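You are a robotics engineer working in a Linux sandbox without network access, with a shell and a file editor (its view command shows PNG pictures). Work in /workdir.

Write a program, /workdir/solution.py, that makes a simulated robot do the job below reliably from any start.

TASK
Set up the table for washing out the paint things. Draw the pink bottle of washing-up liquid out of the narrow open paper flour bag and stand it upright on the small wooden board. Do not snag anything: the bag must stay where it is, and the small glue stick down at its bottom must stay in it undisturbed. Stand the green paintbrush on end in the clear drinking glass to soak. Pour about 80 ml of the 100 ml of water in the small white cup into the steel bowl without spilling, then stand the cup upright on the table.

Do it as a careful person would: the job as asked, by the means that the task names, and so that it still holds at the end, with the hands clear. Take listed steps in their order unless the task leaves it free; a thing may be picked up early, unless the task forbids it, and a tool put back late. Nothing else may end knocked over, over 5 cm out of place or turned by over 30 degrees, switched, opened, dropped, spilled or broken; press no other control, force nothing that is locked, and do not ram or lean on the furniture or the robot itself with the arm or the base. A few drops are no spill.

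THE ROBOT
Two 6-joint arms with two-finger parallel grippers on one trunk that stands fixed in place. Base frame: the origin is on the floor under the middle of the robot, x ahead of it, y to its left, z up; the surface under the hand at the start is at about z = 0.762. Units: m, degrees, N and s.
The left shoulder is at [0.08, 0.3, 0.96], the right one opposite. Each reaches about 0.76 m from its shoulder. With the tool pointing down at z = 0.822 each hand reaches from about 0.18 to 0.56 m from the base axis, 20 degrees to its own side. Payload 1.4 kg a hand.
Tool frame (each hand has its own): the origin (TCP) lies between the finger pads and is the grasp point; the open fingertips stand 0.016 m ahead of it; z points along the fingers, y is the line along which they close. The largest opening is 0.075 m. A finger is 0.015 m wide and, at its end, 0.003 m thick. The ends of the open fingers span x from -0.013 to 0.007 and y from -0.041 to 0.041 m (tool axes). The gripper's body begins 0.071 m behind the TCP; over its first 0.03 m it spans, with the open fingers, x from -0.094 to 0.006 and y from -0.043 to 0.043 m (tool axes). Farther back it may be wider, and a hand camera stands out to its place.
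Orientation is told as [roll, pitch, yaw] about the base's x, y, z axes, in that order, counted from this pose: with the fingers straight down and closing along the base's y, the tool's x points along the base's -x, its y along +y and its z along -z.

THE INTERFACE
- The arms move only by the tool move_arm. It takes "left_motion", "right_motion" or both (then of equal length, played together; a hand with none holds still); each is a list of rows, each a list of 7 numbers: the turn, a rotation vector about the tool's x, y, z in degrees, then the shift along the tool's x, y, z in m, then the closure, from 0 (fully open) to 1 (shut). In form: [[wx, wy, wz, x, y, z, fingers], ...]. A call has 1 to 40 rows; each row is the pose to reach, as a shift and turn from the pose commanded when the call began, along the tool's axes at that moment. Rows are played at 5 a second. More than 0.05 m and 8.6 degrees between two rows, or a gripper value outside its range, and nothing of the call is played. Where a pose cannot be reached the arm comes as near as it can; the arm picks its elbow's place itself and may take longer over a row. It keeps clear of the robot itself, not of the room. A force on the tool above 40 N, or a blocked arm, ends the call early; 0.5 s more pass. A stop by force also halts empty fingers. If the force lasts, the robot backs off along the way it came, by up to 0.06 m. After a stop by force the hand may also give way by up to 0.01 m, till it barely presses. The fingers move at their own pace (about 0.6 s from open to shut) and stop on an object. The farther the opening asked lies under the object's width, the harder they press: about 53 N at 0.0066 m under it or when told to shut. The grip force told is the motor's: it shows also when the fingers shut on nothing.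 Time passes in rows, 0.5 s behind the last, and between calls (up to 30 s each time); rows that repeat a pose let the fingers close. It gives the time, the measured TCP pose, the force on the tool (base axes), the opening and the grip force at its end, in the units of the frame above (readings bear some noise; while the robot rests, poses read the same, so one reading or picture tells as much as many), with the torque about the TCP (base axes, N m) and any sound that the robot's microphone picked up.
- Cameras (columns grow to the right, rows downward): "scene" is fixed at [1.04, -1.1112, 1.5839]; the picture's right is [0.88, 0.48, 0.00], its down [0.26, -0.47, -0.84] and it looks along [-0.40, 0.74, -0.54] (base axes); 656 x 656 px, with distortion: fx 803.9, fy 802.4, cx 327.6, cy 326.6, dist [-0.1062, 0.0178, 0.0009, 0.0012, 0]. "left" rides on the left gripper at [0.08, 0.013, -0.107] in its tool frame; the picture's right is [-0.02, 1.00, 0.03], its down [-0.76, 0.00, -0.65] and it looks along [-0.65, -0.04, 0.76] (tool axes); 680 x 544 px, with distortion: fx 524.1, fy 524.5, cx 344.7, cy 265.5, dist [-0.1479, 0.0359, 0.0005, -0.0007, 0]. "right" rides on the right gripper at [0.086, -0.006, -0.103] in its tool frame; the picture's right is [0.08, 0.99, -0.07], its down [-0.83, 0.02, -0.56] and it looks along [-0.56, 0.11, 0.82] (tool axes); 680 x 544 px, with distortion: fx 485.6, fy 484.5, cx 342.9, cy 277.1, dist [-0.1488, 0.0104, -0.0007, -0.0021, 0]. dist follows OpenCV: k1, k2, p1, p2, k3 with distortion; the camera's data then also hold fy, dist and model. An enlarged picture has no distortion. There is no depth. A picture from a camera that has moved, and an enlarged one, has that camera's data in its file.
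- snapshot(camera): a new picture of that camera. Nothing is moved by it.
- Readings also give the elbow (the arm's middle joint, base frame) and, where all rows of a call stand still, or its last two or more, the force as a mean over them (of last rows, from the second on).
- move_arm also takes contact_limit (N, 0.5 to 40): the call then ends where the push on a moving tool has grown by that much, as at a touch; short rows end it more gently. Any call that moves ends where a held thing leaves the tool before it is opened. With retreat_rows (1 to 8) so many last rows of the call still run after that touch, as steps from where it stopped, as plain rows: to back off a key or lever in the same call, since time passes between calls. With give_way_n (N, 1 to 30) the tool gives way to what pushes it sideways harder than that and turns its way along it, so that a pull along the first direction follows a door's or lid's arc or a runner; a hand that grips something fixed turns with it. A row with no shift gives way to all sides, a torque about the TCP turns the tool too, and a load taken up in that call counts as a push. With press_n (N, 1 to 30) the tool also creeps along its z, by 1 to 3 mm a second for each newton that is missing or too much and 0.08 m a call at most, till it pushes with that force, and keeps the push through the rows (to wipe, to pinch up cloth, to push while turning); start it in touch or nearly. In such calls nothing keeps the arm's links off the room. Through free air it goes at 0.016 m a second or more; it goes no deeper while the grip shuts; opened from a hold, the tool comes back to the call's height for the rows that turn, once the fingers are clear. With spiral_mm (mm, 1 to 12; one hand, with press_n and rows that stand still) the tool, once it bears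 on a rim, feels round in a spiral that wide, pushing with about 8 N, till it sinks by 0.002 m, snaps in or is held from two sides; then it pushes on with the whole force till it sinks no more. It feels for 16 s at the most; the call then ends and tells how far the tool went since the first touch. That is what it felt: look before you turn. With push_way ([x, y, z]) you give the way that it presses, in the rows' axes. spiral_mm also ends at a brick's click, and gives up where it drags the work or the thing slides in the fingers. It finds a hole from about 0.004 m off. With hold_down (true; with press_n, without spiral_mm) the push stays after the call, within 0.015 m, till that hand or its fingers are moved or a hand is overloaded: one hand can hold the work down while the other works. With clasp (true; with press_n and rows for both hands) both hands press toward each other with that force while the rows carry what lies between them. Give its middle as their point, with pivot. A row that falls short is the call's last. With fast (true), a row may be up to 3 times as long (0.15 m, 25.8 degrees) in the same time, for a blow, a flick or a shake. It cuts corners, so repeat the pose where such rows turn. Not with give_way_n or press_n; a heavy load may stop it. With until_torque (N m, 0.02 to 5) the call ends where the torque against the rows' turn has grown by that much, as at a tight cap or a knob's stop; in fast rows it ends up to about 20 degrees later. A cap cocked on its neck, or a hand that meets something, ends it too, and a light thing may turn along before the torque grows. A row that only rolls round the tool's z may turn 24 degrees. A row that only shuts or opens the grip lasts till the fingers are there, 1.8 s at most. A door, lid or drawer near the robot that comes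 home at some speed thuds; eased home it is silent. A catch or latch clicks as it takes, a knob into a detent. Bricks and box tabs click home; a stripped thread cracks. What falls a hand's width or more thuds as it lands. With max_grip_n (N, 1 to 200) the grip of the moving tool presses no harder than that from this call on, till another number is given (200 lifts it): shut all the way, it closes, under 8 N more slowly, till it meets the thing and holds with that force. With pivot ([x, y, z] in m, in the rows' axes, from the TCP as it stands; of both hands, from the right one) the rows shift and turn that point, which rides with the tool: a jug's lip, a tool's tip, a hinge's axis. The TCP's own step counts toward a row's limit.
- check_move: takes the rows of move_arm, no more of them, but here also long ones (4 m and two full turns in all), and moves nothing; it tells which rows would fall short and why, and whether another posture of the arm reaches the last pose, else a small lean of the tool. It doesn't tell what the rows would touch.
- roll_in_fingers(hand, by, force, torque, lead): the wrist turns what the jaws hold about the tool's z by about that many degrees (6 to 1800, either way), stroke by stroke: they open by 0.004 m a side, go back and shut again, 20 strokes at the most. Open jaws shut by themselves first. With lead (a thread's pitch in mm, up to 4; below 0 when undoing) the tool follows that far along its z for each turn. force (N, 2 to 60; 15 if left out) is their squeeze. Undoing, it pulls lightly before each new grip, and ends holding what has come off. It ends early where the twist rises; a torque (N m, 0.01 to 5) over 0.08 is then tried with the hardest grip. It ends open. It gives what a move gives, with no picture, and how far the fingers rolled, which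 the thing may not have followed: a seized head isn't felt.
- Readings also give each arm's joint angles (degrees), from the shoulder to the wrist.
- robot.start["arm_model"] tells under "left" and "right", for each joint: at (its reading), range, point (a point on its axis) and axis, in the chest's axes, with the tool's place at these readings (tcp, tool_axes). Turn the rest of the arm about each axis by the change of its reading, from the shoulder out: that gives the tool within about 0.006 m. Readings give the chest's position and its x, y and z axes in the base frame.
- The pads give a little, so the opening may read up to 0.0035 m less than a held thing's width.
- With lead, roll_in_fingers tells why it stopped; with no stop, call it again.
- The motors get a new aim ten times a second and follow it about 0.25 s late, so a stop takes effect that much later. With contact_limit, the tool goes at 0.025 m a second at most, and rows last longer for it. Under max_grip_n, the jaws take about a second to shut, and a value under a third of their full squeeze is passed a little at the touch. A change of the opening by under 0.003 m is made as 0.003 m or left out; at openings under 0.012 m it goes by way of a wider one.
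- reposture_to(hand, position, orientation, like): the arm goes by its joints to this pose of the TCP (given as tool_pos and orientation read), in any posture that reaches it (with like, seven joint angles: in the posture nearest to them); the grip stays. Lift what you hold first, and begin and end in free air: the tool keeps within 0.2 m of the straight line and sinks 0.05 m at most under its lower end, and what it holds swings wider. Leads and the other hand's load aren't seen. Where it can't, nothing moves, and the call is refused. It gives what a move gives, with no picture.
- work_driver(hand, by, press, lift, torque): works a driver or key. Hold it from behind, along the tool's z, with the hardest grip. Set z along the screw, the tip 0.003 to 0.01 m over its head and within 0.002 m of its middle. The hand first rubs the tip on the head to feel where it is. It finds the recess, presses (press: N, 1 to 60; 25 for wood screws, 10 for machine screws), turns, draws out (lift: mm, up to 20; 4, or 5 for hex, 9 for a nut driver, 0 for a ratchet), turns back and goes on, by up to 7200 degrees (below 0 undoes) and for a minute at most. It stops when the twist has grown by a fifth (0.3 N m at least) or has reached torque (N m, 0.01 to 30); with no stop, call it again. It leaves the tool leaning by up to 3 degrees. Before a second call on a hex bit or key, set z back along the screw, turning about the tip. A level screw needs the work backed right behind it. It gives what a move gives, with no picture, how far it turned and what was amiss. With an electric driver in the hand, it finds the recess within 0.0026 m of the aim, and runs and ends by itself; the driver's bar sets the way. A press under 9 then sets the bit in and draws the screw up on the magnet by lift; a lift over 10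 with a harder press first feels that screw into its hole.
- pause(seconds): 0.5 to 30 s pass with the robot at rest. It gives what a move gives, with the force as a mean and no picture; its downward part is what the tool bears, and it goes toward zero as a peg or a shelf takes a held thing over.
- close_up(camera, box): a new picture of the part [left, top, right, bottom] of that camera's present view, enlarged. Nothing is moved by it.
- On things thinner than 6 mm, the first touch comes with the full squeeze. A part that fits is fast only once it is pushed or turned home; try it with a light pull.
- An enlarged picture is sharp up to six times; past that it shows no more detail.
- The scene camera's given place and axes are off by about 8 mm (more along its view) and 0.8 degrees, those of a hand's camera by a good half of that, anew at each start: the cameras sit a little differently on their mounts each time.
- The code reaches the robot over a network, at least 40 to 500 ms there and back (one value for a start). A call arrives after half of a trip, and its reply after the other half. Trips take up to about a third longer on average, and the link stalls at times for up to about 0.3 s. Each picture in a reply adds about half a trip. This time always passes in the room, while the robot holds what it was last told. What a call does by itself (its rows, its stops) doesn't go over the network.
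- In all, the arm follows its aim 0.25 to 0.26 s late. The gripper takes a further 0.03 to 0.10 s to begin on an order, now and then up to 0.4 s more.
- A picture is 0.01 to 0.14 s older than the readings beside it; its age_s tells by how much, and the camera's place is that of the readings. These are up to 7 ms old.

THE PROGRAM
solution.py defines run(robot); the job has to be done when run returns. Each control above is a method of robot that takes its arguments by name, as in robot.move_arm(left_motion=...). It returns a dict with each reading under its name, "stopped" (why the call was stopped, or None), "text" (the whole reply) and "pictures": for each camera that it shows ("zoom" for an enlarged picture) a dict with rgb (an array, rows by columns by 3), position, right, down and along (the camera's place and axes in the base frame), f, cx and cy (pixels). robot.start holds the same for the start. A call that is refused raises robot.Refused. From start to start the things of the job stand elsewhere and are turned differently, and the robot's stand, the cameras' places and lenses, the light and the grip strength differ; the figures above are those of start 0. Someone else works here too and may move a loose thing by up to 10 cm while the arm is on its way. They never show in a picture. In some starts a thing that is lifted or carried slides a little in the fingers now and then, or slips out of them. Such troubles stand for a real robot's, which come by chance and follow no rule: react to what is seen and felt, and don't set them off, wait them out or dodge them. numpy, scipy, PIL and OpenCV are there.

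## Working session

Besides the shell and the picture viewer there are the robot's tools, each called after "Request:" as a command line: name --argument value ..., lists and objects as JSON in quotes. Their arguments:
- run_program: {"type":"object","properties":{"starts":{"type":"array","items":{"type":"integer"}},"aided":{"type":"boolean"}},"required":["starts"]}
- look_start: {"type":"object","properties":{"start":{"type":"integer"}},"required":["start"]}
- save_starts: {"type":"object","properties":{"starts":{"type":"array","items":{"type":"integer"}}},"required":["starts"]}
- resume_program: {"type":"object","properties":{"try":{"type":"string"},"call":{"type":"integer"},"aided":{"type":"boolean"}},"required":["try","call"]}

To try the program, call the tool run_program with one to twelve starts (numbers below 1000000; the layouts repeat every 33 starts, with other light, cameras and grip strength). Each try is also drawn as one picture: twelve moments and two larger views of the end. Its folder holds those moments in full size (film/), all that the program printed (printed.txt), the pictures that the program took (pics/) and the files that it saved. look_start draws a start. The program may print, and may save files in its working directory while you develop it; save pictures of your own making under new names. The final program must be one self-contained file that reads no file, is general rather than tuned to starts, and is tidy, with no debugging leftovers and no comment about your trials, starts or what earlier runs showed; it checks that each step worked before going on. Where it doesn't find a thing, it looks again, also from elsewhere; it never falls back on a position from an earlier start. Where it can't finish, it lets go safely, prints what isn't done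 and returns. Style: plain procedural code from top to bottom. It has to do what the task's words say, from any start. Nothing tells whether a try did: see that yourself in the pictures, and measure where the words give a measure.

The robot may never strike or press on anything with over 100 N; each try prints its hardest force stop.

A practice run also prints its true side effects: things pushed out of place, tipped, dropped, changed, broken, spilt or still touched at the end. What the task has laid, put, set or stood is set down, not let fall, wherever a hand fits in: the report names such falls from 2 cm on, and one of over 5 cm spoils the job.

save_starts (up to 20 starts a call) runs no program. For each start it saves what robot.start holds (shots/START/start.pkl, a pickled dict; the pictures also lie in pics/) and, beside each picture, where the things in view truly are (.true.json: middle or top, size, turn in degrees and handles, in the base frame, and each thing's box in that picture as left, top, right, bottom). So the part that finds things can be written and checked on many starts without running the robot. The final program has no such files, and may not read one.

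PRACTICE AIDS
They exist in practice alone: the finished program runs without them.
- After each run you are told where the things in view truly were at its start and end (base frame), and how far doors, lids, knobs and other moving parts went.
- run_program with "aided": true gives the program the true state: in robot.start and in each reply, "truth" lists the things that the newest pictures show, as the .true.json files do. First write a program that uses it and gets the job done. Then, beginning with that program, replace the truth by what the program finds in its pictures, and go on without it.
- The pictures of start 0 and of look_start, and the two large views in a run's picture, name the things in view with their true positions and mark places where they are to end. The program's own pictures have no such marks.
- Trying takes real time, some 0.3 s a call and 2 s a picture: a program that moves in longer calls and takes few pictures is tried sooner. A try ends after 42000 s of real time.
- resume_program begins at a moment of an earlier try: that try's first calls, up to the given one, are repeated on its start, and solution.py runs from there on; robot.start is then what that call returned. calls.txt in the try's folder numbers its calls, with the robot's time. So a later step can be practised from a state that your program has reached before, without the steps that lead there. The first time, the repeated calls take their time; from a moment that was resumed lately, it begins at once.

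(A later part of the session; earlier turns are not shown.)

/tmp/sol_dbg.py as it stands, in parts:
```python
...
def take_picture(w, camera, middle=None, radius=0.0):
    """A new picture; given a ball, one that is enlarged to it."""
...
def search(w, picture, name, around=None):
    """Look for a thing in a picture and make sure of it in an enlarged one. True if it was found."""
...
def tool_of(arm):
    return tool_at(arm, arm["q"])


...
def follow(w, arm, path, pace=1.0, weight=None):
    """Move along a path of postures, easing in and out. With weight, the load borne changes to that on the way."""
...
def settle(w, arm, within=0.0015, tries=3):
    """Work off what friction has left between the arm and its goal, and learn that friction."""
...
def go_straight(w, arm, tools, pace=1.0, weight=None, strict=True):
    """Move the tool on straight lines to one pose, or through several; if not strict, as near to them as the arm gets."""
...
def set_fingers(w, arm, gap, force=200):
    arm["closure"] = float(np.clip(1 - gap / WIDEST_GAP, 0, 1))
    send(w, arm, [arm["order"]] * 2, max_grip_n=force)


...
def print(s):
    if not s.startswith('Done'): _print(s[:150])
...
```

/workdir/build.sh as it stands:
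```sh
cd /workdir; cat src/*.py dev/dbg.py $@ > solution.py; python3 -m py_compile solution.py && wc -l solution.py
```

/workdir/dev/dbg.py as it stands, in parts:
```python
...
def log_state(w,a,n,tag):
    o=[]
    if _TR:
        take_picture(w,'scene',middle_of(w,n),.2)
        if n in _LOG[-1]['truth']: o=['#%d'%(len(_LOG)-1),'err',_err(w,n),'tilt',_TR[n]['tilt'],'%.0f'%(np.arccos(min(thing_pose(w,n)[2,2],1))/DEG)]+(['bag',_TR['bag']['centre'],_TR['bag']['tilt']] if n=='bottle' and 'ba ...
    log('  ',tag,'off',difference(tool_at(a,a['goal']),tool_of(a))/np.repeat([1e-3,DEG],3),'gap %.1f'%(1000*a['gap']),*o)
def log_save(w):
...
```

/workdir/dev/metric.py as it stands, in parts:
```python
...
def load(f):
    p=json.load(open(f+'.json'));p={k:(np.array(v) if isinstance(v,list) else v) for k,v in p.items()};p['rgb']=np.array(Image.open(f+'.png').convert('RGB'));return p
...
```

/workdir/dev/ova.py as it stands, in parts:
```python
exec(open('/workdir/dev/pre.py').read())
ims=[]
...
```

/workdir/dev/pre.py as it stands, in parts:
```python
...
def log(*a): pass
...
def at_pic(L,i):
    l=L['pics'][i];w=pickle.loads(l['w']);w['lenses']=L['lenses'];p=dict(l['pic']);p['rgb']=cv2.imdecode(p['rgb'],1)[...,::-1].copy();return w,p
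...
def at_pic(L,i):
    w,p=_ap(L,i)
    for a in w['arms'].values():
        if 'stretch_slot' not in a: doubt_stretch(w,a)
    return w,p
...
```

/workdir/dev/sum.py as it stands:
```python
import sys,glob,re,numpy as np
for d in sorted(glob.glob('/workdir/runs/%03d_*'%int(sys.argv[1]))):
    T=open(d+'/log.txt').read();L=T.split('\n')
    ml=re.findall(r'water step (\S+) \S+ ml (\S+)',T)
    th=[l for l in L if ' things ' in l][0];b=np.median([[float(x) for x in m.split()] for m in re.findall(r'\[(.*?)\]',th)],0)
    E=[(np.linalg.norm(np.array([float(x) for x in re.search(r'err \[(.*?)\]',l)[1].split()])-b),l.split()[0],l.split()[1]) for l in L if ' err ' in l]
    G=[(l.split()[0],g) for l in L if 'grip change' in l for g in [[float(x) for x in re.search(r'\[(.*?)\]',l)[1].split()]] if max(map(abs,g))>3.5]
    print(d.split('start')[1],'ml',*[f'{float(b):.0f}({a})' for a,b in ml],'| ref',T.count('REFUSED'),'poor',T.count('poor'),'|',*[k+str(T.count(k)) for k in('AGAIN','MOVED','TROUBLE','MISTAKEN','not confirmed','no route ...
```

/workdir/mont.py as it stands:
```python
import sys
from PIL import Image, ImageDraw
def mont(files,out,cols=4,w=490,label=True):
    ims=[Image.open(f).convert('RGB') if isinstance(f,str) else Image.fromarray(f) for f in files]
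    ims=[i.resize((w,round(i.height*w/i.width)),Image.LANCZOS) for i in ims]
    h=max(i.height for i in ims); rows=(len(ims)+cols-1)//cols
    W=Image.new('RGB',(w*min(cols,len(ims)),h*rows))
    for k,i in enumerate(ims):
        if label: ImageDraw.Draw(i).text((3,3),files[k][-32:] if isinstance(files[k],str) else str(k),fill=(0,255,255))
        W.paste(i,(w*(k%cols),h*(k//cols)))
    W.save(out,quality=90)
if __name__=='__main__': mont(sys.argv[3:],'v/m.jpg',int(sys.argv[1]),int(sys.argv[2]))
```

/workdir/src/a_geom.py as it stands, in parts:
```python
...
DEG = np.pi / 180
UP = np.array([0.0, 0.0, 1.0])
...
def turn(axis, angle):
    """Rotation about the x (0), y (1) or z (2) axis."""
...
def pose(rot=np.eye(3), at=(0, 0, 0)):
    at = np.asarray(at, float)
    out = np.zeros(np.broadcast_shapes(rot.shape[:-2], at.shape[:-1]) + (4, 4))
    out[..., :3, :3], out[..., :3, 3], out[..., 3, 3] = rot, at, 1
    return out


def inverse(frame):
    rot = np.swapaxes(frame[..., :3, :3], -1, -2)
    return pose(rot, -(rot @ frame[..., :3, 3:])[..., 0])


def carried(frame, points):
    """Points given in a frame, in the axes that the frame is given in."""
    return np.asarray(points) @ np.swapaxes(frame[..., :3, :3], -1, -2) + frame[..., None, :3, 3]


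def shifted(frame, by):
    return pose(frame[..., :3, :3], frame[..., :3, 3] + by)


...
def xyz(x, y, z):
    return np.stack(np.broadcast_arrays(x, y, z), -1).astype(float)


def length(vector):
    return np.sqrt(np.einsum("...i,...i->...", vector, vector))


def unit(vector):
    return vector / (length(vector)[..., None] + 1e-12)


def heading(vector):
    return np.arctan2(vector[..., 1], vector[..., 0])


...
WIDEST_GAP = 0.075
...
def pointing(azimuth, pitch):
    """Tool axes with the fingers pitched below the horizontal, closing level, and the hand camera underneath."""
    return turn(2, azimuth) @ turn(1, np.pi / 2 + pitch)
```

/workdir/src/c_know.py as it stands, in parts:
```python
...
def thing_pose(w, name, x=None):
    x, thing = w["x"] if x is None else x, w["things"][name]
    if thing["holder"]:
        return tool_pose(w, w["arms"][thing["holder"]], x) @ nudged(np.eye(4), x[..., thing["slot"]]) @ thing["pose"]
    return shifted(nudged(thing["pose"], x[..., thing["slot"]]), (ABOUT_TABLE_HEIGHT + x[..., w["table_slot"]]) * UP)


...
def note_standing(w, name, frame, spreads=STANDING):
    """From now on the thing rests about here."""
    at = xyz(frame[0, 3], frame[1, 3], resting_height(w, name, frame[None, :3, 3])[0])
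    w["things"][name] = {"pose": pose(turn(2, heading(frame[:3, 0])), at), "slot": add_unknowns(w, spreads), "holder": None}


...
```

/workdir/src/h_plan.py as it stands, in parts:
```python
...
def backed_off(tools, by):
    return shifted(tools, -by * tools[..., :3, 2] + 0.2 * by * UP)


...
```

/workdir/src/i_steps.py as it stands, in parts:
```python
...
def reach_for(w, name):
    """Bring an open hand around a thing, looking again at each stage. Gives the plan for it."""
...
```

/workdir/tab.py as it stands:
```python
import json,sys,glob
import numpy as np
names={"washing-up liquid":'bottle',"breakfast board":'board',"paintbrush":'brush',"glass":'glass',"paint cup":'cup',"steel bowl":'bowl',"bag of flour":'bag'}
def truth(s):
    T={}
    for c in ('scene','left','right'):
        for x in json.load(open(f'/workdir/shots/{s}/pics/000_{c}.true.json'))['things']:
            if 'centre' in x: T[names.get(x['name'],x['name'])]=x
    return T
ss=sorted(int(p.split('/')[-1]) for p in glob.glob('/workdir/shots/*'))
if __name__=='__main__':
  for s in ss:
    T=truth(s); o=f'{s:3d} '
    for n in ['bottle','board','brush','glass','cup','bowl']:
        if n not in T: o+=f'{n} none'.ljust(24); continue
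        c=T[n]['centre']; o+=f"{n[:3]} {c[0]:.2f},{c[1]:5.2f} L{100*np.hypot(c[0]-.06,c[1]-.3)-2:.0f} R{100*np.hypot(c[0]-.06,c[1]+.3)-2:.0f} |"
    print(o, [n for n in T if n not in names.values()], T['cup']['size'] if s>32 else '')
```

View /workdir/v/m.jpg

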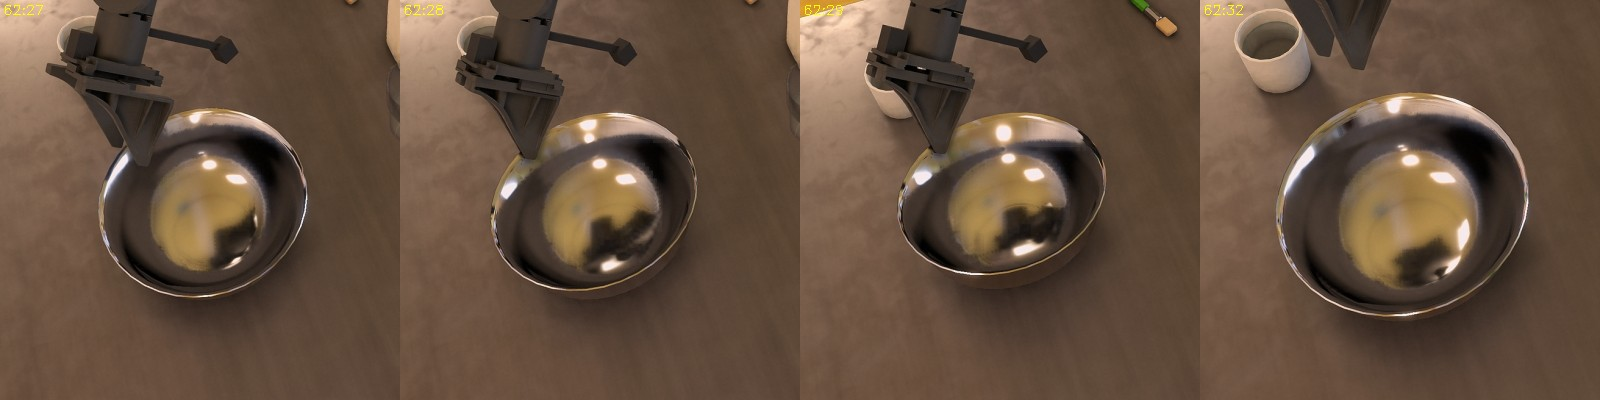

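Request:
run_program --starts '[128,95,33,46,42,64,50,51]' --aided true

```text
start 128: the program ran to its end; ended at 224 s after 165 calls; force stops 0; side effects: none; picture: runs/023_start128/film.png
truly, at the start (base frame, m): washing-up liquid middle [0.635, 0.021, 0.884], turned -85.0 degrees; breakfast board middle [0.63, 0.195, 0.774], turned -84.0 degrees; paintbrush middle [0.452, -0.129, 0.775], turned 28.0 degrees; paint cup middle [0.567, -0.435, 0.799], turned 19.0 degrees; steel bowl middle [0.831, -0.317, 0.815], turned 50.0 degrees; bag of flour middle [0.637, 0.006, 0.862], turned -85.0 degrees; glass middle [0.747, -0.056, 0.817], turned -61.0 degrees
truly, at the end (base frame, m): washing-up liquid middle [0.635, 0.021, 0.884], turned -85.0 degrees; breakfast board middle [0.63, 0.195, 0.774], turned -84.0 degrees; paintbrush middle [0.452, -0.129, 0.775], turned 28.0 degrees; glass top [0.747, -0.056, 0.777], turned -61.0 degrees; paint cup middle [0.569, -0.434, 0.799], turned 10.0 degrees; steel bowl middle [0.793, -0.324, 0.815], turned 41.0 degrees; wall table top [1.636, -0.057, 0.768], turned -81.0 degrees

start 95: the program ran to its end; ended at 257 s after 154 calls; force stops 0; side effects: spilled 5 ml or g; something was spilt; picture: runs/023_start95/film.png
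truly, at the start (base frame, m): washing-up liquid middle [0.635, 0.021, 0.884], turned -85.0 degrees; breakfast board middle [0.63, 0.195, 0.774], turned -84.0 degrees; paintbrush middle [0.452, -0.129, 0.775], turned 28.0 degrees; paint cup middle [0.567, -0.435, 0.799], turned 19.0 degrees; steel bowl middle [0.831, -0.317, 0.815], turned 50.0 degrees; bag of flour middle [0.637, 0.006, 0.862], turned -85.0 degrees; glass middle [0.747, -0.056, 0.817], turned -61.0 degrees
truly, at the end (base frame, m): washing-up liquid middle [0.635, 0.021, 0.884], turned -85.0 degrees; breakfast board middle [0.63, 0.195, 0.774], turned -84.0 degrees; paintbrush middle [0.452, -0.129, 0.775], turned 28.0 degrees; glass top [0.747, -0.056, 0.777], turned -61.0 degrees; paint cup middle [0.567, -0.434, 0.799], turned 21.0 degrees; steel bowl middle [0.803, -0.329, 0.815], turned 38.0 degrees; wall table top [1.636, -0.057, 0.768], turned -81.0 degrees

start 33: the program ran to its end; ended at 219 s after 163 calls; force stops 0; side effects: none; picture: runs/023_start33/film.png
truly, at the start (base frame, m): washing-up liquid middle [0.626, 0.025, 0.878], turned -85.0 degrees; breakfast board middle [0.724, 0.238, 0.768], turned -26.0 degrees; paintbrush middle [0.442, -0.113, 0.769], turned -154.0 degrees; glass top [0.419, -0.296, 0.771], turned 50.0 degrees; paint cup middle [0.652, -0.131, 0.792], turned -92.0 degrees; steel bowl middle [0.794, -0.268, 0.808], turned -100.0 degrees; glass middle [0.419, -0.296, 0.81], turned 50.0 degrees; bag of flour middle [0.628, 0.01, 0.856], turned -85.0 degrees
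truly, at the end (base frame, m): washing-up liquid middle [0.626, 0.025, 0.878], turned -85.0 degrees; breakfast board middle [0.724, 0.238, 0.768], turned -26.0 degrees; paintbrush middle [0.442, -0.113, 0.769], turned -154.0 degrees; glass top [0.419, -0.296, 0.771], turned 50.0 degrees; paint cup middle [0.653, -0.128, 0.792], turned -94.0 degrees; steel bowl middle [0.757, -0.267, 0.808], turned -92.0 degrees; wall table top [1.603, 0.216, 0.762], turned -81.0 degrees; glass middle [0.419, -0.296, 0.81], turned 50.0 degrees

start 46: the program ran to its end; ended at 359 s after 218 calls; force stops 0; side effects: spilled 17 ml or g; something was spilt; picture: runs/023_start46/film.png
truly, at the start (base frame, m): washing-up liquid middle [0.577, 0.167, 0.882], turned -44.0 degrees; breakfast board middle [0.452, 0.293, 0.772], turned 140.0 degrees; paintbrush middle [0.457, 0.035, 0.773], turned 89.0 degrees; glass top [0.762, 0.175, 0.775], turned -70.0 degrees; paint cup middle [0.789, -0.332, 0.796], turned 44.0 degrees; steel bowl middle [0.701, -0.078, 0.812], turned -49.0 degrees; bag of flour middle [0.587, 0.157, 0.86], turned -44.0 degrees; glass middle [0.762, 0.175, 0.814], turned -70.0 degrees
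truly, at the end (base frame, m): washing-up liquid middle [0.577, 0.167, 0.882], turned -44.0 degrees; breakfast board middle [0.452, 0.293, 0.772], turned 140.0 degrees; paintbrush middle [0.457, 0.035, 0.773], turned 89.0 degrees; glass top [0.762, 0.175, 0.775], turned -70.0 degrees; paint cup middle [0.74, -0.257, 0.796], turned 92.0 degrees; steel bowl middle [0.701, -0.078, 0.812], turned -49.0 degrees; bag of flour middle [0.587, 0.157, 0.86], turned -44.0 degrees
Trouble: the right arm was stopped (stopped in row 7 (right hand): the held thing left the tool; the commanded pose is now the measured one).

start 42: the program ran to its end; ended at 391 s after 213 calls; force stops 0; side effects: spilled 84 ml or g; paint cup was dropped, not set down; something was spilt; picture: runs/023_start42/film.png
truly, at the start (base frame, m): washing-up liquid middle [0.618, 0.275, 0.872], turned -87.0 degrees; breakfast board middle [0.615, 0.408, 0.763], turned -80.0 degrees; paintbrush middle [0.491, 0.113, 0.763], turned 29.0 degrees; glass top [0.396, -0.262, 0.766], turned 29.0 degrees; paint cup middle [0.654, 0.15, 0.787], turned -105.0 degrees; steel bowl middle [0.746, -0.103, 0.803], turned 37.0 degrees; glass middle [0.396, -0.262, 0.805], turned 29.0 degrees; bag of flour middle [0.619, 0.26, 0.851], turned -87.0 degrees
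truly, at the end (base frame, m): washing-up liquid middle [0.618, 0.275, 0.872], turned -87.0 degrees; breakfast board middle [0.615, 0.408, 0.763], turned -80.0 degrees; paintbrush middle [0.491, 0.113, 0.763], turned 29.0 degrees; glass top [0.396, -0.262, 0.766], turned 29.0 degrees; paint cup middle [0.567, 0.031, 0.787], turned -120.0 degrees; steel bowl middle [0.746, -0.103, 0.803], turned 37.0 degrees; wall table top [1.616, 0.106, 0.757], turned -84.0 degrees; glass middle [0.396, -0.262, 0.805], turned 29.0 degrees; bag of flour middle [0.619, 0.26, 0.851], turned -87.0 degrees
Trouble: the left arm was stopped (stopped in row 5 (left hand): the held thing left the tool; the commanded pose is now the measured one).
Trouble: the right arm was stopped (stopped in row 9 (right hand): the held thing left the tool; the commanded pose is now the measured one).

start 64: the program ran to its end; ended at 265 s after 160 calls; force stops 0; side effects: none; picture: runs/023_start64/film.png
truly, at the start (base frame, m): washing-up liquid middle [0.608, 0.222, 0.885], turned -93.0 degrees; breakfast board middle [0.689, 0.386, 0.776], turned 113.0 degrees; paintbrush middle [0.48, 0.236, 0.776], turned 125.0 degrees; glass top [0.505, -0.225, 0.779], turned 81.0 degrees; paint cup middle [0.693, 0.066, 0.8], turned 165.0 degrees; steel bowl middle [0.732, -0.188, 0.816], turned -8.0 degrees; glass middle [0.505, -0.225, 0.818], turned 81.0 degrees; bag of flour middle [0.607, 0.207, 0.864], turned -93.0 degrees
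truly, at the end (base frame, m): washing-up liquid middle [0.608, 0.222, 0.885], turned -93.0 degrees; breakfast board middle [0.689, 0.386, 0.776], turned 113.0 degrees; paintbrush middle [0.48, 0.236, 0.776], turned 125.0 degrees; paint cup middle [0.665, 0.04, 0.8], turned 143.0 degrees; steel bowl middle [0.732, -0.188, 0.816], turned -8.0 degrees; wall table top [1.587, 0.001, 0.77], turned -89.0 degrees; glass middle [0.505, -0.225, 0.818], turned 81.0 degrees; bag of flour middle [0.607, 0.207, 0.864], turned -93.0 degrees

start 50: the program ran to its end; ended at 243 s after 157 calls; force stops 0; side effects: none; picture: runs/023_start50/film.png
truly, at the start (base frame, m): washing-up liquid middle [0.647, 0.099, 0.869], turned -93.0 degrees; breakfast board middle [0.656, 0.336, 0.759], turned -165.0 degrees; paintbrush middle [0.438, -0.076, 0.76], turned -127.0 degrees; glass top [0.475, -0.41, 0.762], turned -17.0 degrees; paint cup middle [0.763, -0.006, 0.783], turned 94.0 degrees; steel bowl middle [0.754, -0.243, 0.799], turned -17.0 degrees; glass middle [0.475, -0.41, 0.801], turned -17.0 degrees; bag of flour middle [0.646, 0.084, 0.847], turned -93.0 degrees
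truly, at the end (base frame, m): washing-up liquid middle [0.647, 0.099, 0.869], turned -93.0 degrees; breakfast board middle [0.656, 0.336, 0.759], turned -165.0 degrees; paintbrush middle [0.438, -0.076, 0.76], turned -127.0 degrees; glass top [0.475, -0.41, 0.762], turned -17.0 degrees; paint cup middle [0.722, -0.046, 0.783], turned 113.0 degrees; steel bowl middle [0.747, -0.236, 0.799], turned -16.0 degrees; wall table top [1.564, -0.02, 0.753], turned -89.0 degrees; glass middle [0.475, -0.41, 0.801], turned -17.0 degrees

start 51: the program ran to its end; ended at 174 s after 121 calls; force stops 0; side effects: none; picture: runs/023_start51/film.png
truly, at the start (base frame, m): washing-up liquid middle [0.766, 0.041, 0.884], turned -139.0 degrees; breakfast board middle [0.785, 0.269, 0.775], turned -77.0 degrees; paintbrush middle [0.6, 0.13, 0.775], turned -68.0 degrees; paint cup middle [0.702, -0.176, 0.799], turned -18.0 degrees; steel bowl middle [0.477, -0.267, 0.815], turned 18.0 degrees; glass middle [0.394, -0.062, 0.817], turned 107.0 degrees; bag of flour middle [0.754, 0.031, 0.863], turned -139.0 degrees
truly, at the end (base frame, m): washing-up liquid middle [0.766, 0.041, 0.884], turned -139.0 degrees; breakfast board middle [0.785, 0.269, 0.775], turned -77.0 degrees; paintbrush middle [0.6, 0.13, 0.775], turned -68.0 degrees; paint cup middle [0.702, -0.176, 0.799], turned -16.0 degrees; steel bowl middle [0.477, -0.267, 0.815], turned 18.0 degrees; wall table top [1.324, -0.787, 0.769], turned -135.0 degrees; glass middle [0.394, -0.062, 0.817], turned 107.0 degrees
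```

```bash
cd /workdir; python3 dev/sum.py 23; grep -H "pour psi" runs/023*/log.txt | cut -c6-140; ./lg 23_46 | cut -c1-150 | sed -n 3,24p; echo; ./lg 23_42 | cut -c1-150 | sed -n 3,36p
```

```text
128 ml 99(0.21) 18(0.17) | ref 8 poor 0 | slide1 | err 162:grip:21 183:poured:20 | slides
33 ml 99(0.20) 19(0.14) | ref 1 poor 1 | slide1 | err 93:slid:14 86:pinched:7 | slides
42 ml 99(0.21) 100(0.23) 9(0.13) | ref 0 poor 8 | TROUBLE2 relay2 | err 346:lifted:3 346:grip:2 | slides
46 ml 99(0.20) 82(0.22) 45(0.01) | ref 0 poor 0 | TROUBLE1 slide1 | err 197:pinched:20 211:slid:19 | slides
50 ml 99(0.21) 117(0.01) | ref 5 poor 7 | not confirmed3 slide1 | err 158:lifted:28 158:grip:28 | slides
51 ml 99(0.18) 42(0.01) | ref 0 poor 1 | | err 143:grip:3 106:grip:3 | slides
64 ml 100(0.23) 49(0.01) | ref 0 poor 0 | relay1 | err 107:lifted:5 212:grip:4 | slides
95 ml 99(0.18) 20(0.19) | ref 0 poor 0 | slide1 | err 99:slid:16 92:pinched:11 | slides
023_start128/log.txt:147   pour psi 67 lip [-72.5 -3.2 164.1] 132.31 grip [-7. 1.8 32.2] pitch 32
023_start33/log.txt:145   pour psi 54 lip [-45.7 -3.4 156.8] 113.44 grip [-2.8 3.7 30.9] pitch 34
023_start46/log.txt:274   pour psi 57 lip [-21.1 -6.2 127.7] 96.37 grip [-3.9 0.5 28. ] pitch 37
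023_start50/log.txt:171   pour psi -55 lip [-35.3 -10.8 123.1] 92.02 grip [ 3.4 -4.2 29.8] pitch 35
023_start51/log.txt:101   pour psi 30 lip [ -0.4 0.3 119.7] 63.91 grip [-0.1 0.1 31.3] pitch 37
023_start64/log.txt:188   pour psi -52 lip [-49. -5.8 156.9] 119.18 grip [ 2.4 -3.5 34.3] pitch 35
023_start95/log.txt:179   pour psi -71 lip [-75.9 10.2 164.1] 130.38 grip [-9.2 4.4 30.2] pitch 34
 35 level picture 14
 35 water step 0.20 43.75 ml 99.15
 43 plan cup right 24.72 direct [-2.8 74.3 47.1 -2.9 90.3 0.1]
 88 at grip off [-1. -0.8 -1.9 -0.3 0.2 -0.1] gap 75.1 #26 err [ 1.3 -0.2 2.3] tilt 0 0
 94 extra weight 0.31
 98 lifted off [-0.5 -0.3 0.2 -0.2 -0.1 -0.1] gap 66.4 #27 err [0.7 1.5 3.2] tilt 1 1
 98 grip change [ 0.1 -0.2 -0.1] off [-0.5 -0.3 0.3 -0.2 -0.1 -0.1] gap 66.4 #30 err [1.4 0.9 2.7] tilt 1 1
104 !! ['stopped in row 7 (right hand): the held thing left the tool; the commanded pose is now the measured one']
104 TROUBLE pour_water the right arm was stopped (stopped in row 7 (right hand): the held thing left the tool; the commanded pose is now the measured 
132 things bag [0 1 2] bowl [1 0 2] board [2 0 2] bottle [ 0 -1 2] brush [ 1 -1 2] glass [1 0 2] cup [2 1 2]
132 == pour_water
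137 level picture 40
137 water step 0.22 37.50 ml 82.03
144 plan cup right 13.17 slide [-3.1 75.2 46.1 -8.9 98.3 3.2]
188 at wall off [ 0.6 -0.6 2.3 0.1 -0.4 -0.1] gap 75.1 #51 err [ 2.3 -0.2 2. ] tilt 0 0
197 pinched off [ 0.6 -0.1 2.1 -0. -0. -0.3] gap 2.7 #52 err [20.3 -5.2 2. ] tilt 0 0
211 slid off [ 5.2 -3.2 3.6 0.3 -0.9 -0.6] gap 2.7 #53 err [19.7 -4.2 1.2] tilt 1 0
223 plan cup right 5.37 direct [ -5.9 61.1 70.2 -3.2 75.4 -11. ]
250 at grip off [-0.7 0.3 -0.4 0.1 0. 0.1] gap 74.5 #63 err [1.7 0.2 2.2] tilt 0 0
257 extra weight 0.34
260 lifted off [ 1.9 -1.5 3.3 0.2 -0.4 0.1] gap 65.1 #64 err [1.8 1.1 2.2] tilt 1 1
260 grip change [-0.2 -0.1 0.1] off [ 1.9 -1.5 3.3 0.2 -0.4 0.1] gap 65.1 #67 err [1.9 1. 2.5] tilt 1 1

 50 level picture 22
 50 water step 0.21 43.75 ml 99.15
 58 plan cup left 17.05 relay [ 25.4 69.9 49.6 32. 139.5 53.8]
119 at grip off [-0.9 0.4 -1.2 0. 0.3 0. ] gap 75.0 #33 err [-0.9 -1.2 1.3] tilt 0 0
126 extra weight -0.41
131 !! ['stopped in row 5 (left hand): the held thing left the tool; the commanded pose is now the measured one']
131 TROUBLE pour_water the left arm was stopped (stopped in row 5 (left hand): the held thing left the tool; the commanded pose is now the measured on
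166 things bag [-2 -1 1] bowl [-1 -1 1] board [0 0 1] bottle [ 0 -1 2] brush [-1 -1 2] glass [-2 0 1] cup [ 0 -1 1]
166 == pour_water
172 level picture 47
172 water step 0.23 44.00 ml 99.70
182 plan cup left 18.54 relay [ 25.5 68.5 52.5 28.5 139. 51.4]
242 at grip off [0. 1. 1.3 0.1 0.1 0.1] gap 75.0 #58 err [-0.7 -0.4 1.6] tilt 0 0
248 extra weight 0.33
255 lifted off [ 0.1 0.3 1.1 0.1 0.2 -0.1] gap 61.9 #59 err [-1.4 0.4 1.3] tilt 0 0
255 grip change [-0.7 -0.5 0.2] off [ 0.1 0.3 1.1 0.1 0.2 -0.1] gap 61.9 #62 err [-0.5 0.4 2.1] tilt 0 0
269 down off [ 0.3 0.2 1.7 0.2 -0.3 -0.1] gap 61.9 #63 err [-1.2 0.2 1.3] tilt 0 0
280 plan cup right 7.17 direct [ 35.3 47.5 105.8 -31. 98.5 5.8]
334 at grip off [ 0.8 -0.6 0.3 0.2 -0.2 0.1] gap 75.0 #73 err [-0.7 0.4 1.8] tilt 0 0
341 extra weight 0.37
346 lifted off [ 0.3 2. -0.3 -0.2 -0.3 0.1] gap 61.0 #74 err [-0.3 0.4 3.4] tilt 0 0
346 grip change [1.3 0.5 0.2] off [ 0.3 2. -0.3 -0.2 -0.3 0.1] gap 61.0 #77 err [-0.8 0.7 2. ] tilt 0 0
354 !! ['heard: thud', 'stopped in row 9 (right hand): the held thing left the tool; the commanded pose is now the measured one']
354 TROUBLE pour_water the right arm was stopped (stopped in row 9 (right hand): the held thing left the tool; the commanded pose is now the measured 
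381 things bag [-1 0 2] bowl [-1 -1 1] board [0 0 2] bottle [0 0 2] brush [0 0 2] glass [-2 0 2] cup [-1 0 2]
381 == pour_water
385 level picture 87
385 water step 0.13 8.75 ml 9.06
390 end; pictures 88 moves 123 cpu 354.98
```

```bash
cd /workdir; cat > /tmp/d.py <<'E'
exec(open('/workdir/dev/pre.py').read())
np.set_printoptions(precision=0)
import re
for f in sorted(glob.glob('runs/0[012]*/log.txt')):
    T=open(f).read()
    ts=[(int(l.split()[0]),re.search(r'row (\d+)',l)[1],'thud' in l) for l in T.split('\n') if '!!' in l and 'left the tool' in l]
    if not ts: continue
    L=pickle.load(open(f[:-3]+'pkl','rb'));M=L['moves']
    for t,row,thud in ts:
        i=int(np.argmin([abs(m['t']-t) for m in M]));j=i-1
        while M[j]['weight']>0 and j>0: j-=1
        g=M[j];o=''
        try:
            k=max(k for k,p in enumerate(L['pics']) if p['t']<M[i]['t']-.01);w,p=at_pic(L,k);a=w['arms'][g['hand']];n='cup' if g['gap']>.05 else 'bottle'
            h=inverse(thing_pose(w,n))@tool_of(a);d=unit(h[:3,2]*[1,1,0]);o=f"{n} z{h[2,3]*1000:.0f} short{-1000*d@h[:3,3]:.0f} p{np.arcsin(-h[2,2])/DEG:.0f}"
        except Exception as e: o=repr(e)[:30]
        print(f[5:-8],o,'gap %.1f'%(1000*g['gap']),'dt %.0f'%(M[i]['t']-g['t']),'row',row,'/',M[i]['n'],'prev',1000*(M[i-1]['told']-g['told'])[:3,3],'now',1000*(M[i]['told']-g['told'])[:3,3],'gaps',[round(1000*m['gap'],1) for m in M[i-1:i+2]],'thud'*thud)
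E
python3 /tmp/d.py; grep -n -B1 -A3 "left the tool" runs/023_start42/calls.txt | cut -c1-400 | head -30
```

```text
008_start18 cup z38 short1 p34 gap 66.0 dt 17 row 11 / 31 prev [-1.  1. 37.] now [-23. 123. 136.] gaps [66.0, 49.0, 0.0] 
011_start132 bottle z204 short0 p12 gap 30.1 dt 4 row 1 / 4 prev [1. 0. 3.] now [ 6. -3. 62.] gaps [30.1, 20.5, 0.0] 
011_start132 bottle z202 short-0 p12 gap 29.8 dt 5 row 4 / 4 prev [0. 0. 5.] now [ 7. -3. 77.] gaps [29.8, 0.0, 0.0] 
011_start132 bottle z203 short0 p11 gap 30.1 dt 4 row 4 / 4 prev [1. 1. 5.] now [ 7. -3. 71.] gaps [30.1, 0.0, 0.0] 
011_start42 bottle z202 short0 p15 gap 29.9 dt 10 row 5 / 5 prev [ 1. -3. 18.] now [  8.  -3. 115.] gaps [29.9, 0.0, 0.0] 
011_start51 cup z37 short2 p35 gap 66.0 dt 14 row 9 / 29 prev [ 1. -1. 42.] now [-17.  26. 171.] gaps [66.0, 18.6, 0.0] thud
016_start47 bottle z202 short-1 p14 gap 29.8 dt 7 row 5 / 5 prev [-2. -0. 18.] now [  5.  -5. 109.] gaps [29.8, 0.0, 0.0] 
016_start52 bottle z204 short-0 p15 gap 29.8 dt 5 row 4 / 4 prev [ 1. -0.  3.] now [ 8.  4. 84.] gaps [29.8, 0.0, 0.0] 
017_start63 bottle z203 short-0 p13 gap 29.8 dt 4 row 4 / 4 prev [-1. -0.  2.] now [14. -2. 72.] gaps [29.8, 0.0, 0.0] 
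017_start84 bottle z201 short0 p-13 gap 30.1 dt 35 row 19 / 26 prev [-20. -12. 204.] now [ 12. 189. 182.] gaps [29.7, 0.0, 0.0] thud
020_start128 cup z55 short10 p23 gap 66.8 dt 18 row 10 / 23 prev [ 0. -2. 44.] now [108.  11. 133.] gaps [66.8, 0.0, 0.0] 
020_start62 cup z54 short12 p22 gap 66.5 dt 8 row 5 / 5 prev [ 2.  2. 18.] now [10.  1. 60.] gaps [66.5, 16.3, 0.0] 
023_start42 cup z35 short6 p34 gap 64.2 dt 9 row 5 / 5 prev [-1. -3. 15.] now [ 5. -4. 52.] gaps [64.2, 0.0, 0.0] 
023_start42 cup z30 short6 p31 gap 61.0 dt 17 row 9 / 24 prev [-1.  4. 41.] now [ 44.  14. 195.] gaps [61.0, 0.0, 0.0] thud
023_start46 cup z40 short10 p28 gap 66.4 dt 13 row 7 / 22 prev [ 3.  2. 45.] now [ -5.  55. 139.] gaps [66.4, 0.0, 0.0] 
```

```bash
cd /workdir; cat > /tmp/e.py <<'E'
exec(open('/workdir/dev/pre.py').read())
np.set_printoptions(precision=0)
import re
for f in sorted(glob.glob('runs/0[012]*/log.txt')):
    T=open(f).read()
    if '== pour' not in T: continue
    T=T[T.index('== pour'):]
    holds=T.split('at grip')[1:]
    L=None
    for h in holds:
        G=[(l,[float(x) for x in re.search(r'\[(.*?)\]',l)[1].split()]) for l in h.split('\n') if 'grip change' in l and '#' in l]
        drop='left the tool' in h
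        if not drop and not any(np.hypot(*g[:2])>9 for _,g in G): continue
        L=L or pickle.load(open(f[:-3]+'pkl','rb'));o=[]
        for l in [h.split('\n')[0]]+[l for l,_ in G]:
            if '#' not in l: continue
            k=int(re.search(r'#(\d+)',l)[1]);w,p=at_pic(L,k);tr=L['pics'][k]['truth']['cup'];c=thing_pose(w,'cup')
            a=min(w['arms'].values(),key=lambda a:length(tool_of(a)[:3,3]-c[:3,3]));t=tool_of(a)
            e=np.array([float(x) for x in re.search(r'err \[(.*?)\]',l)[1].split()])/1000
            if not o: e0=e
            g=inverse(shifted(c,e0-e))@t;d=unit(g[:3,2]*[1,1,0])
            o.append(f"z{g[2,3]*1000:.0f} s{-1000*d@g[:3,3]:.0f} p{np.arcsin(-g[2,2])/DEG:.0f} g{a['gap']*1000:.1f}")
        print(f[5:-8],' | '.join(o[:4]+o[4:][-1:]),'DROP'*drop)
E
python3 /tmp/e.py; grep -h "lifted" runs/0[12]*/log.txt | grep -o "gap 6[0-9]" | sort | uniq -c
```

```text
008_start18 z38 s0 p35 g75.0 | z40 s0 p34 g66.0 DROP
008_start18 z40 s-3 p36 g74.6 | z55 s-9 p37 g65.8 | z55 s-13 p37 g65.5 | z55 s-12 p38 g65.5 | z56 s-13 p40 g64.1 
011_start45 z37 s2 p46 g74.5 | z58 s-3 p45 g62.8 | z59 s-4 p48 g62.8 | z59 s-5 p48 g62.8 | z60 s-3 p49 g62.4 
011_start51 z37 s0 p35 g75.0 | z37 s2 p35 g66.0 DROP
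011_start51 z39 s1 p36 g75.0 | z39 s1 p36 g61.6 | z39 s1 p41 g61.4 | z38 s1 p41 g61.4 | z39 s1 p42 g61.4 
016_start52 z38 s2 p38 g74.4 | z38 s2 p38 g65.6 | z38 s2 p37 g65.6 | z38 s1 p42 g65.6 | z39 s2 p37 g65.6 
017_start60 z39 s3 p36 g74.9 | z39 s4 p35 g66.2 | z42 s9 p35 g66.2 | z43 s12 p37 g66.2 | z42 s11 p34 g66.0 
017_start63 z37 s2 p36 g75.0 | z60 s-6 p33 g63.6 | z61 s-6 p33 g62.6 | z60 s-7 p34 g62.6 | z60 s-8 p35 g62.2 
019_start84 z38 s1 p35 g74.9 | z62 s-1 p33 g67.2 | z60 s-3 p34 g66.5 | z59 s-2 p34 g66.5 | z61 s-2 p34 g66.5 
020_start128 z55 s10 p23 g74.6 | z55 s10 p23 g66.8 DROP
020_start62 z54 s12 p22 g74.9 DROP
023_start42 z35 s6 p34 g75.0 DROP
023_start42 z30 s5 p31 g75.0 | z30 s6 p31 g61.0 DROP
023_start46 z40 s9 p28 g75.1 | z40 s10 p28 g66.4 DROP
      1 gap 60
      8 gap 61
      9 gap 62
      7 gap 63
     10 gap 64
     20 gap 65
     10 gap 66
      2 gap 67
```

```bash
cd /workdir; cat > dev/exp1.py <<'E'

VARS=[(.025,-.012,45,200),(.025,-.012,45,12)]
def _true_cup(w):
    take_picture(w,'scene');t=_LOG[-1]['truth'].get('cup') or _TR['cup'];return np.array(t['centre'])-.03*UP,t['tilt']
def experiment(w):
    plan=reach_for(w,'cup');arm=plan['arm'];az=heading(plan['tools'][0][1][:3,2])
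    bias=thing_pose(w,'cup')[:3,3]-_true_cup(w)[0];k0=int(1e4*abs(w['x'][0]))
    for k in range(8):
        z,s,p,F=VARS[(k+k0)%len(VARS)]
        at,tilt=_true_cup(w);at=at+bias
        if tilt>10: log('X tipped');return
        note_standing(w,'cup',pose(at=at))
        grip=pose(turn(2,az),at)@pose(pointing(0,p*DEG),xyz(-s,0,z))
        if length((tool_of(arm)-grip)[:3,3])>.04: go_straight(w,arm,backed_off(grip,.08),.5,strict=False);settle(w,arm)
        go_straight(w,arm,grip,.4,strict=False);settle(w,arm,.001)
        set_fingers(w,arm,0.,min(F,25));set_fingers(w,arm,0.,F)
        held=inverse(tool_of(arm))@thing_pose(w,'cup');arm['hook']=carried(held,[.027*UP])[0];g0=arm['gap']
        try:
            go_straight(w,arm,shifted(grip,.003*UP),weight=2.1,strict=False)
            o=[]
            for d in ([0,0,.04],[-.03,.05,.15]):
                go_straight(w,arm,shifted(grip,np.array(d)),.4,strict=False)
                c,tilt=_true_cup(w);e=(c+bias-(tool_of(arm)@held)[:3,3])@turn(2,az);o+=[np.round(1000*e),tilt,'g%.1f'%(1000*arm['gap'])]
            log('X',k,(z,s,p,F),'g%.1f'%(1000*g0),*o)
            go_straight(w,arm,shifted(grip,(.012-e[2])*UP),.5,strict=False);go_straight(w,arm,shifted(grip,-e[2]*UP),.15,strict=False)
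            follow(w,arm,arm['goal'],weight=0.);set_fingers(w,arm,WIDEST_GAP)
        except RuntimeError as t:
            log('X',k,(z,s,p,F),'g%.1f'%(1000*g0),*o,'DROP',str(t)[26:70],1000*(tool_of(arm)-grip)[:3,3])
            follow(w,arm,arm['goal'],weight=0.);go_straight(w,arm,shifted(grip,.12*UP),.5,strict=False);set_fingers(w,arm,WIDEST_GAP)
def _once(w):
    try: experiment(w)
    except RuntimeError as t: log('X ended',t)
STEPS=(('cup',_once,'x'),)
E
bash build.sh dev/exp1.py
```

```text
2096 solution.py
```

Request:
run_program --starts '[63,45,62]' --aided true

```text
start 63: the program ran to its end; ended at 243 s after 162 calls; force stops 0; side effects: none; picture: runs/024_start63/film.png
truly, at the start (base frame, m): washing-up liquid middle [0.549, 0.277, 0.874], turned -86.0 degrees; breakfast board middle [0.407, 0.418, 0.764], turned 167.0 degrees; paintbrush middle [0.352, 0.078, 0.765], turned 160.0 degrees; glass top [0.682, 0.139, 0.767], turned -68.0 degrees; paint cup middle [0.419, -0.179, 0.788], turned 81.0 degrees; steel bowl middle [0.625, -0.119, 0.804], turned 90.0 degrees; bag of flour middle [0.55, 0.262, 0.852], turned -86.0 degrees; glass middle [0.682, 0.139, 0.806], turned -68.0 degrees
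truly, at the end (base frame, m): washing-up liquid middle [0.549, 0.277, 0.874], turned -86.0 degrees; breakfast board middle [0.407, 0.418, 0.764], turned 167.0 degrees; paintbrush middle [0.352, 0.078, 0.765], turned 160.0 degrees; glass top [0.682, 0.139, 0.767], turned -68.0 degrees; paint cup middle [0.422, -0.197, 0.788], turned 65.0 degrees; steel bowl middle [0.625, -0.119, 0.804], turned 90.0 degrees; wall table top [1.55, 0.164, 0.758], turned -82.0 degrees; bag of flour middle [0.55, 0.262, 0.852], turned -86.0 degrees

start 45: the program ran to its end; ended at 246 s after 165 calls; force stops 0; side effects: none; picture: runs/024_start45/film.png
truly, at the start (base frame, m): washing-up liquid middle [0.502, -0.284, 0.88], turned -133.0 degrees; breakfast board middle [0.514, 0.002, 0.77], turned -135.0 degrees; paintbrush middle [0.267, -0.297, 0.771], turned 24.0 degrees; glass top [0.1, -0.636, 0.773], turned -59.0 degrees; paint cup middle [0.51, -0.472, 0.794], turned -154.0 degrees; steel bowl middle [0.284, -0.519, 0.81], turned -134.0 degrees; bag of flour middle [0.492, -0.295, 0.858], turned -133.0 degrees; glass middle [0.1, -0.636, 0.812], turned -59.0 degrees
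truly, at the end (base frame, m): washing-up liquid middle [0.502, -0.284, 0.88], turned -133.0 degrees; breakfast board middle [0.514, 0.002, 0.77], turned -135.0 degrees; paintbrush middle [0.267, -0.297, 0.771], turned 24.0 degrees; glass top [0.1, -0.636, 0.773], turned -59.0 degrees; paint cup middle [0.513, -0.479, 0.794], turned -156.0 degrees; steel bowl middle [0.284, -0.519, 0.81], turned -134.0 degrees; wall table top [1.231, -1.065, 0.764], turned -129.0 degrees; bag of flour middle [0.492, -0.295, 0.858], turned -133.0 degrees

start 62: the program ran to its end; ended at 302 s after 178 calls; force stops 0; side effects: spilled 12 ml or g; something was spilt; picture: runs/024_start62/film.png
truly, at the start (base frame, m): washing-up liquid middle [0.635, 0.021, 0.884], turned -85.0 degrees; breakfast board middle [0.63, 0.195, 0.774], turned -84.0 degrees; paintbrush middle [0.452, -0.129, 0.775], turned 28.0 degrees; paint cup middle [0.567, -0.435, 0.799], turned 19.0 degrees; steel bowl middle [0.831, -0.317, 0.815], turned 50.0 degrees; bag of flour middle [0.637, 0.006, 0.862], turned -85.0 degrees; glass middle [0.747, -0.056, 0.817], turned -61.0 degrees
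truly, at the end (base frame, m): washing-up liquid middle [0.635, 0.021, 0.884], turned -85.0 degrees; breakfast board middle [0.63, 0.195, 0.774], turned -84.0 degrees; paintbrush middle [0.452, -0.129, 0.775], turned 28.0 degrees; glass top [0.747, -0.056, 0.777], turned -61.0 degrees; paint cup middle [0.611, -0.416, 0.799], turned -22.0 degrees; steel bowl middle [0.831, -0.317, 0.815], turned 50.0 degrees; wall table top [1.636, -0.057, 0.768], turned -81.0 degrees
```

```bash
cd /workdir; grep -H " X " runs/024*/log.txt | cut -c15-170 | sed 's/.log.txt//'; tail -n2 runs/024*/log.txt | cut -c1-150
```

```text
45: 83 X 0 (0.025, -0.012, 45, 200) g58.9 [-0. -1. 1.] 0 g58.9 [-2. -2. 1.] 0 g58.9
45:104 X 1 (0.025, -0.012, 45, 12) g59.3 [-1. -0. -1.] 0 g59.3 [-1. -1. -0.] 0 g59.3
45:124 X 2 (0.025, -0.012, 45, 200) g58.9 [ 5. -0. -20.] 9 g60.8 [ 4. -1. -19.] 9 g60.8
45:144 X 3 (0.025, -0.012, 45, 12) g59.3 [-1. -0. -0.] 1 g59.3 [-2. -1. -0.] 0 g59.3
45:165 X 4 (0.025, -0.012, 45, 200) g58.9 [-1. -2. 1.] 0 g58.9 [-2. -2. 3.] 4 g58.5
45:187 X 5 (0.025, -0.012, 45, 12) g59.3 [-1. -1. -1.] 0 g59.3 [-2. -1. -0.] 0 g59.3
45:206 X 6 (0.025, -0.012, 45, 200) g58.9 [ 0. 0. -1.] 0 g58.9 [-1. -1. -0.] 0 g58.9
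45:229 X 7 (0.025, -0.012, 45, 12) g59.3 [-0. -0. -0.] 0 g59.3 [-3. -1. 1.] 0 g59.3
62:111 X 0 (0.025, -0.012, 45, 12) g59.5 [1. 2. 1.] 0 g59.5 [1. 1. 0.] 1 g59.5
62:134 X 1 (0.025, -0.012, 45, 200) g59.5 [-0. 1. -0.] 0 g59.5 [-1. 1. -0.] 1 g59.5
62:158 X 2 (0.025, -0.012, 45, 12) g59.8 [1. 2. 1.] 1 g59.8 [-0. 3. -0.] 1 g59.8
62:182 X 3 (0.025, -0.012, 45, 200) g59.5 [-0. 0. -0.] 0 g59.5 [-1. 1. 0.] 1 g59.5
62:206 X 4 (0.025, -0.012, 45, 12) g60.0 [-0. 1. 1.] 0 g60.0 [-1. -0. 1.] 0 g60.0
62:231 X 5 (0.025, -0.012, 45, 200) g59.5 [-0. 1. -1.] 0 g59.5 [ 10. 1. -41.] 32 g62.2
62:261 X 6 (0.025, -0.012, 45, 12) g59.5 [-0. -2. -0.] 0 g59.5 [-1. 1. 1.] 0 g59.5
62:285 X 7 (0.025, -0.012, 45, 200) g59.5 [-1. -4. -1.] 0 g59.5 [ 9. -1. -36.] 27 g62.2
63: 79 X 0 (0.025, -0.012, 45, 200) g63.1 [ 0. -0. -1.] 0 g63.1 [ 1. -1. -1.] 1 g63.1
63: 96 X 1 (0.025, -0.012, 45, 12) g63.0 DROP (stopped in row 5 (right hand): the held thi [10.9 0.2 49. ]
63:120 X 2 (0.025, -0.012, 45, 200) g60.5 [ 1. 1. -1.] 1 g60.5 [ 0. -1. -0.] 1 g60.5
63:142 X 3 (0.025, -0.012, 45, 12) g60.8 [1. 0. 0.] 1 g60.8 [-0. -2. -0.] 1 g60.8
63:164 X 4 (0.025, -0.012, 45, 200) g60.1 [ 1. -1. 0.] 0 g60.1 [ 1. -1. 0.] 0 g60.1
63:185 X 5 (0.025, -0.012, 45, 12) g60.2 [-0. -1. -1.] 0 g60.2 [-1. -2. -1.] 0 g60.2
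63:204 X 6 (0.025, -0.012, 45, 200) g59.6 [-1. -1. -1.] 0 g59.6 [-1. -1. -0.] 0 g59.6
63:227 X 7 (0.025, -0.012, 45, 12) g59.9 [-0. -1. -0.] 0 g59.9 [-0. -2. -0.] 0 g59.9
==> runs/024_start45/log.txt <==
229 X 7 (0.025, -0.012, 45, 12) g59.3 [-0. -0. -0.] 0 g59.3 [-3. -1. 1.] 0 g59.3
246 end; pictures 49 moves 116 cpu 16.74

==> runs/024_start62/log.txt <==
285 X 7 (0.025, -0.012, 45, 200) g59.5 [-1. -4. -1.] 0 g59.5 [ 9. -1. -36.] 27 g62.2
302 end; pictures 50 moves 128 cpu 68.73

==> runs/024_start63/log.txt <==
227 X 7 (0.025, -0.012, 45, 12) g59.9 [-0. -1. -0.] 0 g59.9 [-0. -2. -0.] 0 g59.9
243 end; pictures 48 moves 113 cpu 22.87
```

```bash
cd /workdir; sed -i 's/^VARS=.*/VARS=[(.028,-.004,42,8),(.028,-.004,42,16)]/; s/for k in range(8)/for k in range(14)/' dev/exp1.py; bash build.sh dev/exp1.py; cat > dev/xs.py <<'E'
import sys,glob,re
for f in sorted(glob.glob('/workdir/runs/%03d_*/log.txt'%int(sys.argv[1]))):
    X=[l.rstrip() for l in open(f) if ' X ' in l];print(f.split('/')[-2],len(X))
    for l in X:
        v=[abs(float(x)) for m in re.findall(r'\[(.*?)\]',l) for x in m.split()];t=[int(x) for x in re.findall(r'\] (\d+) g',l)]
        if not v or max(v)>3 or max(t+[0])>2: print('   ',l[:150])
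E
```

```text
2096 solution.py
```

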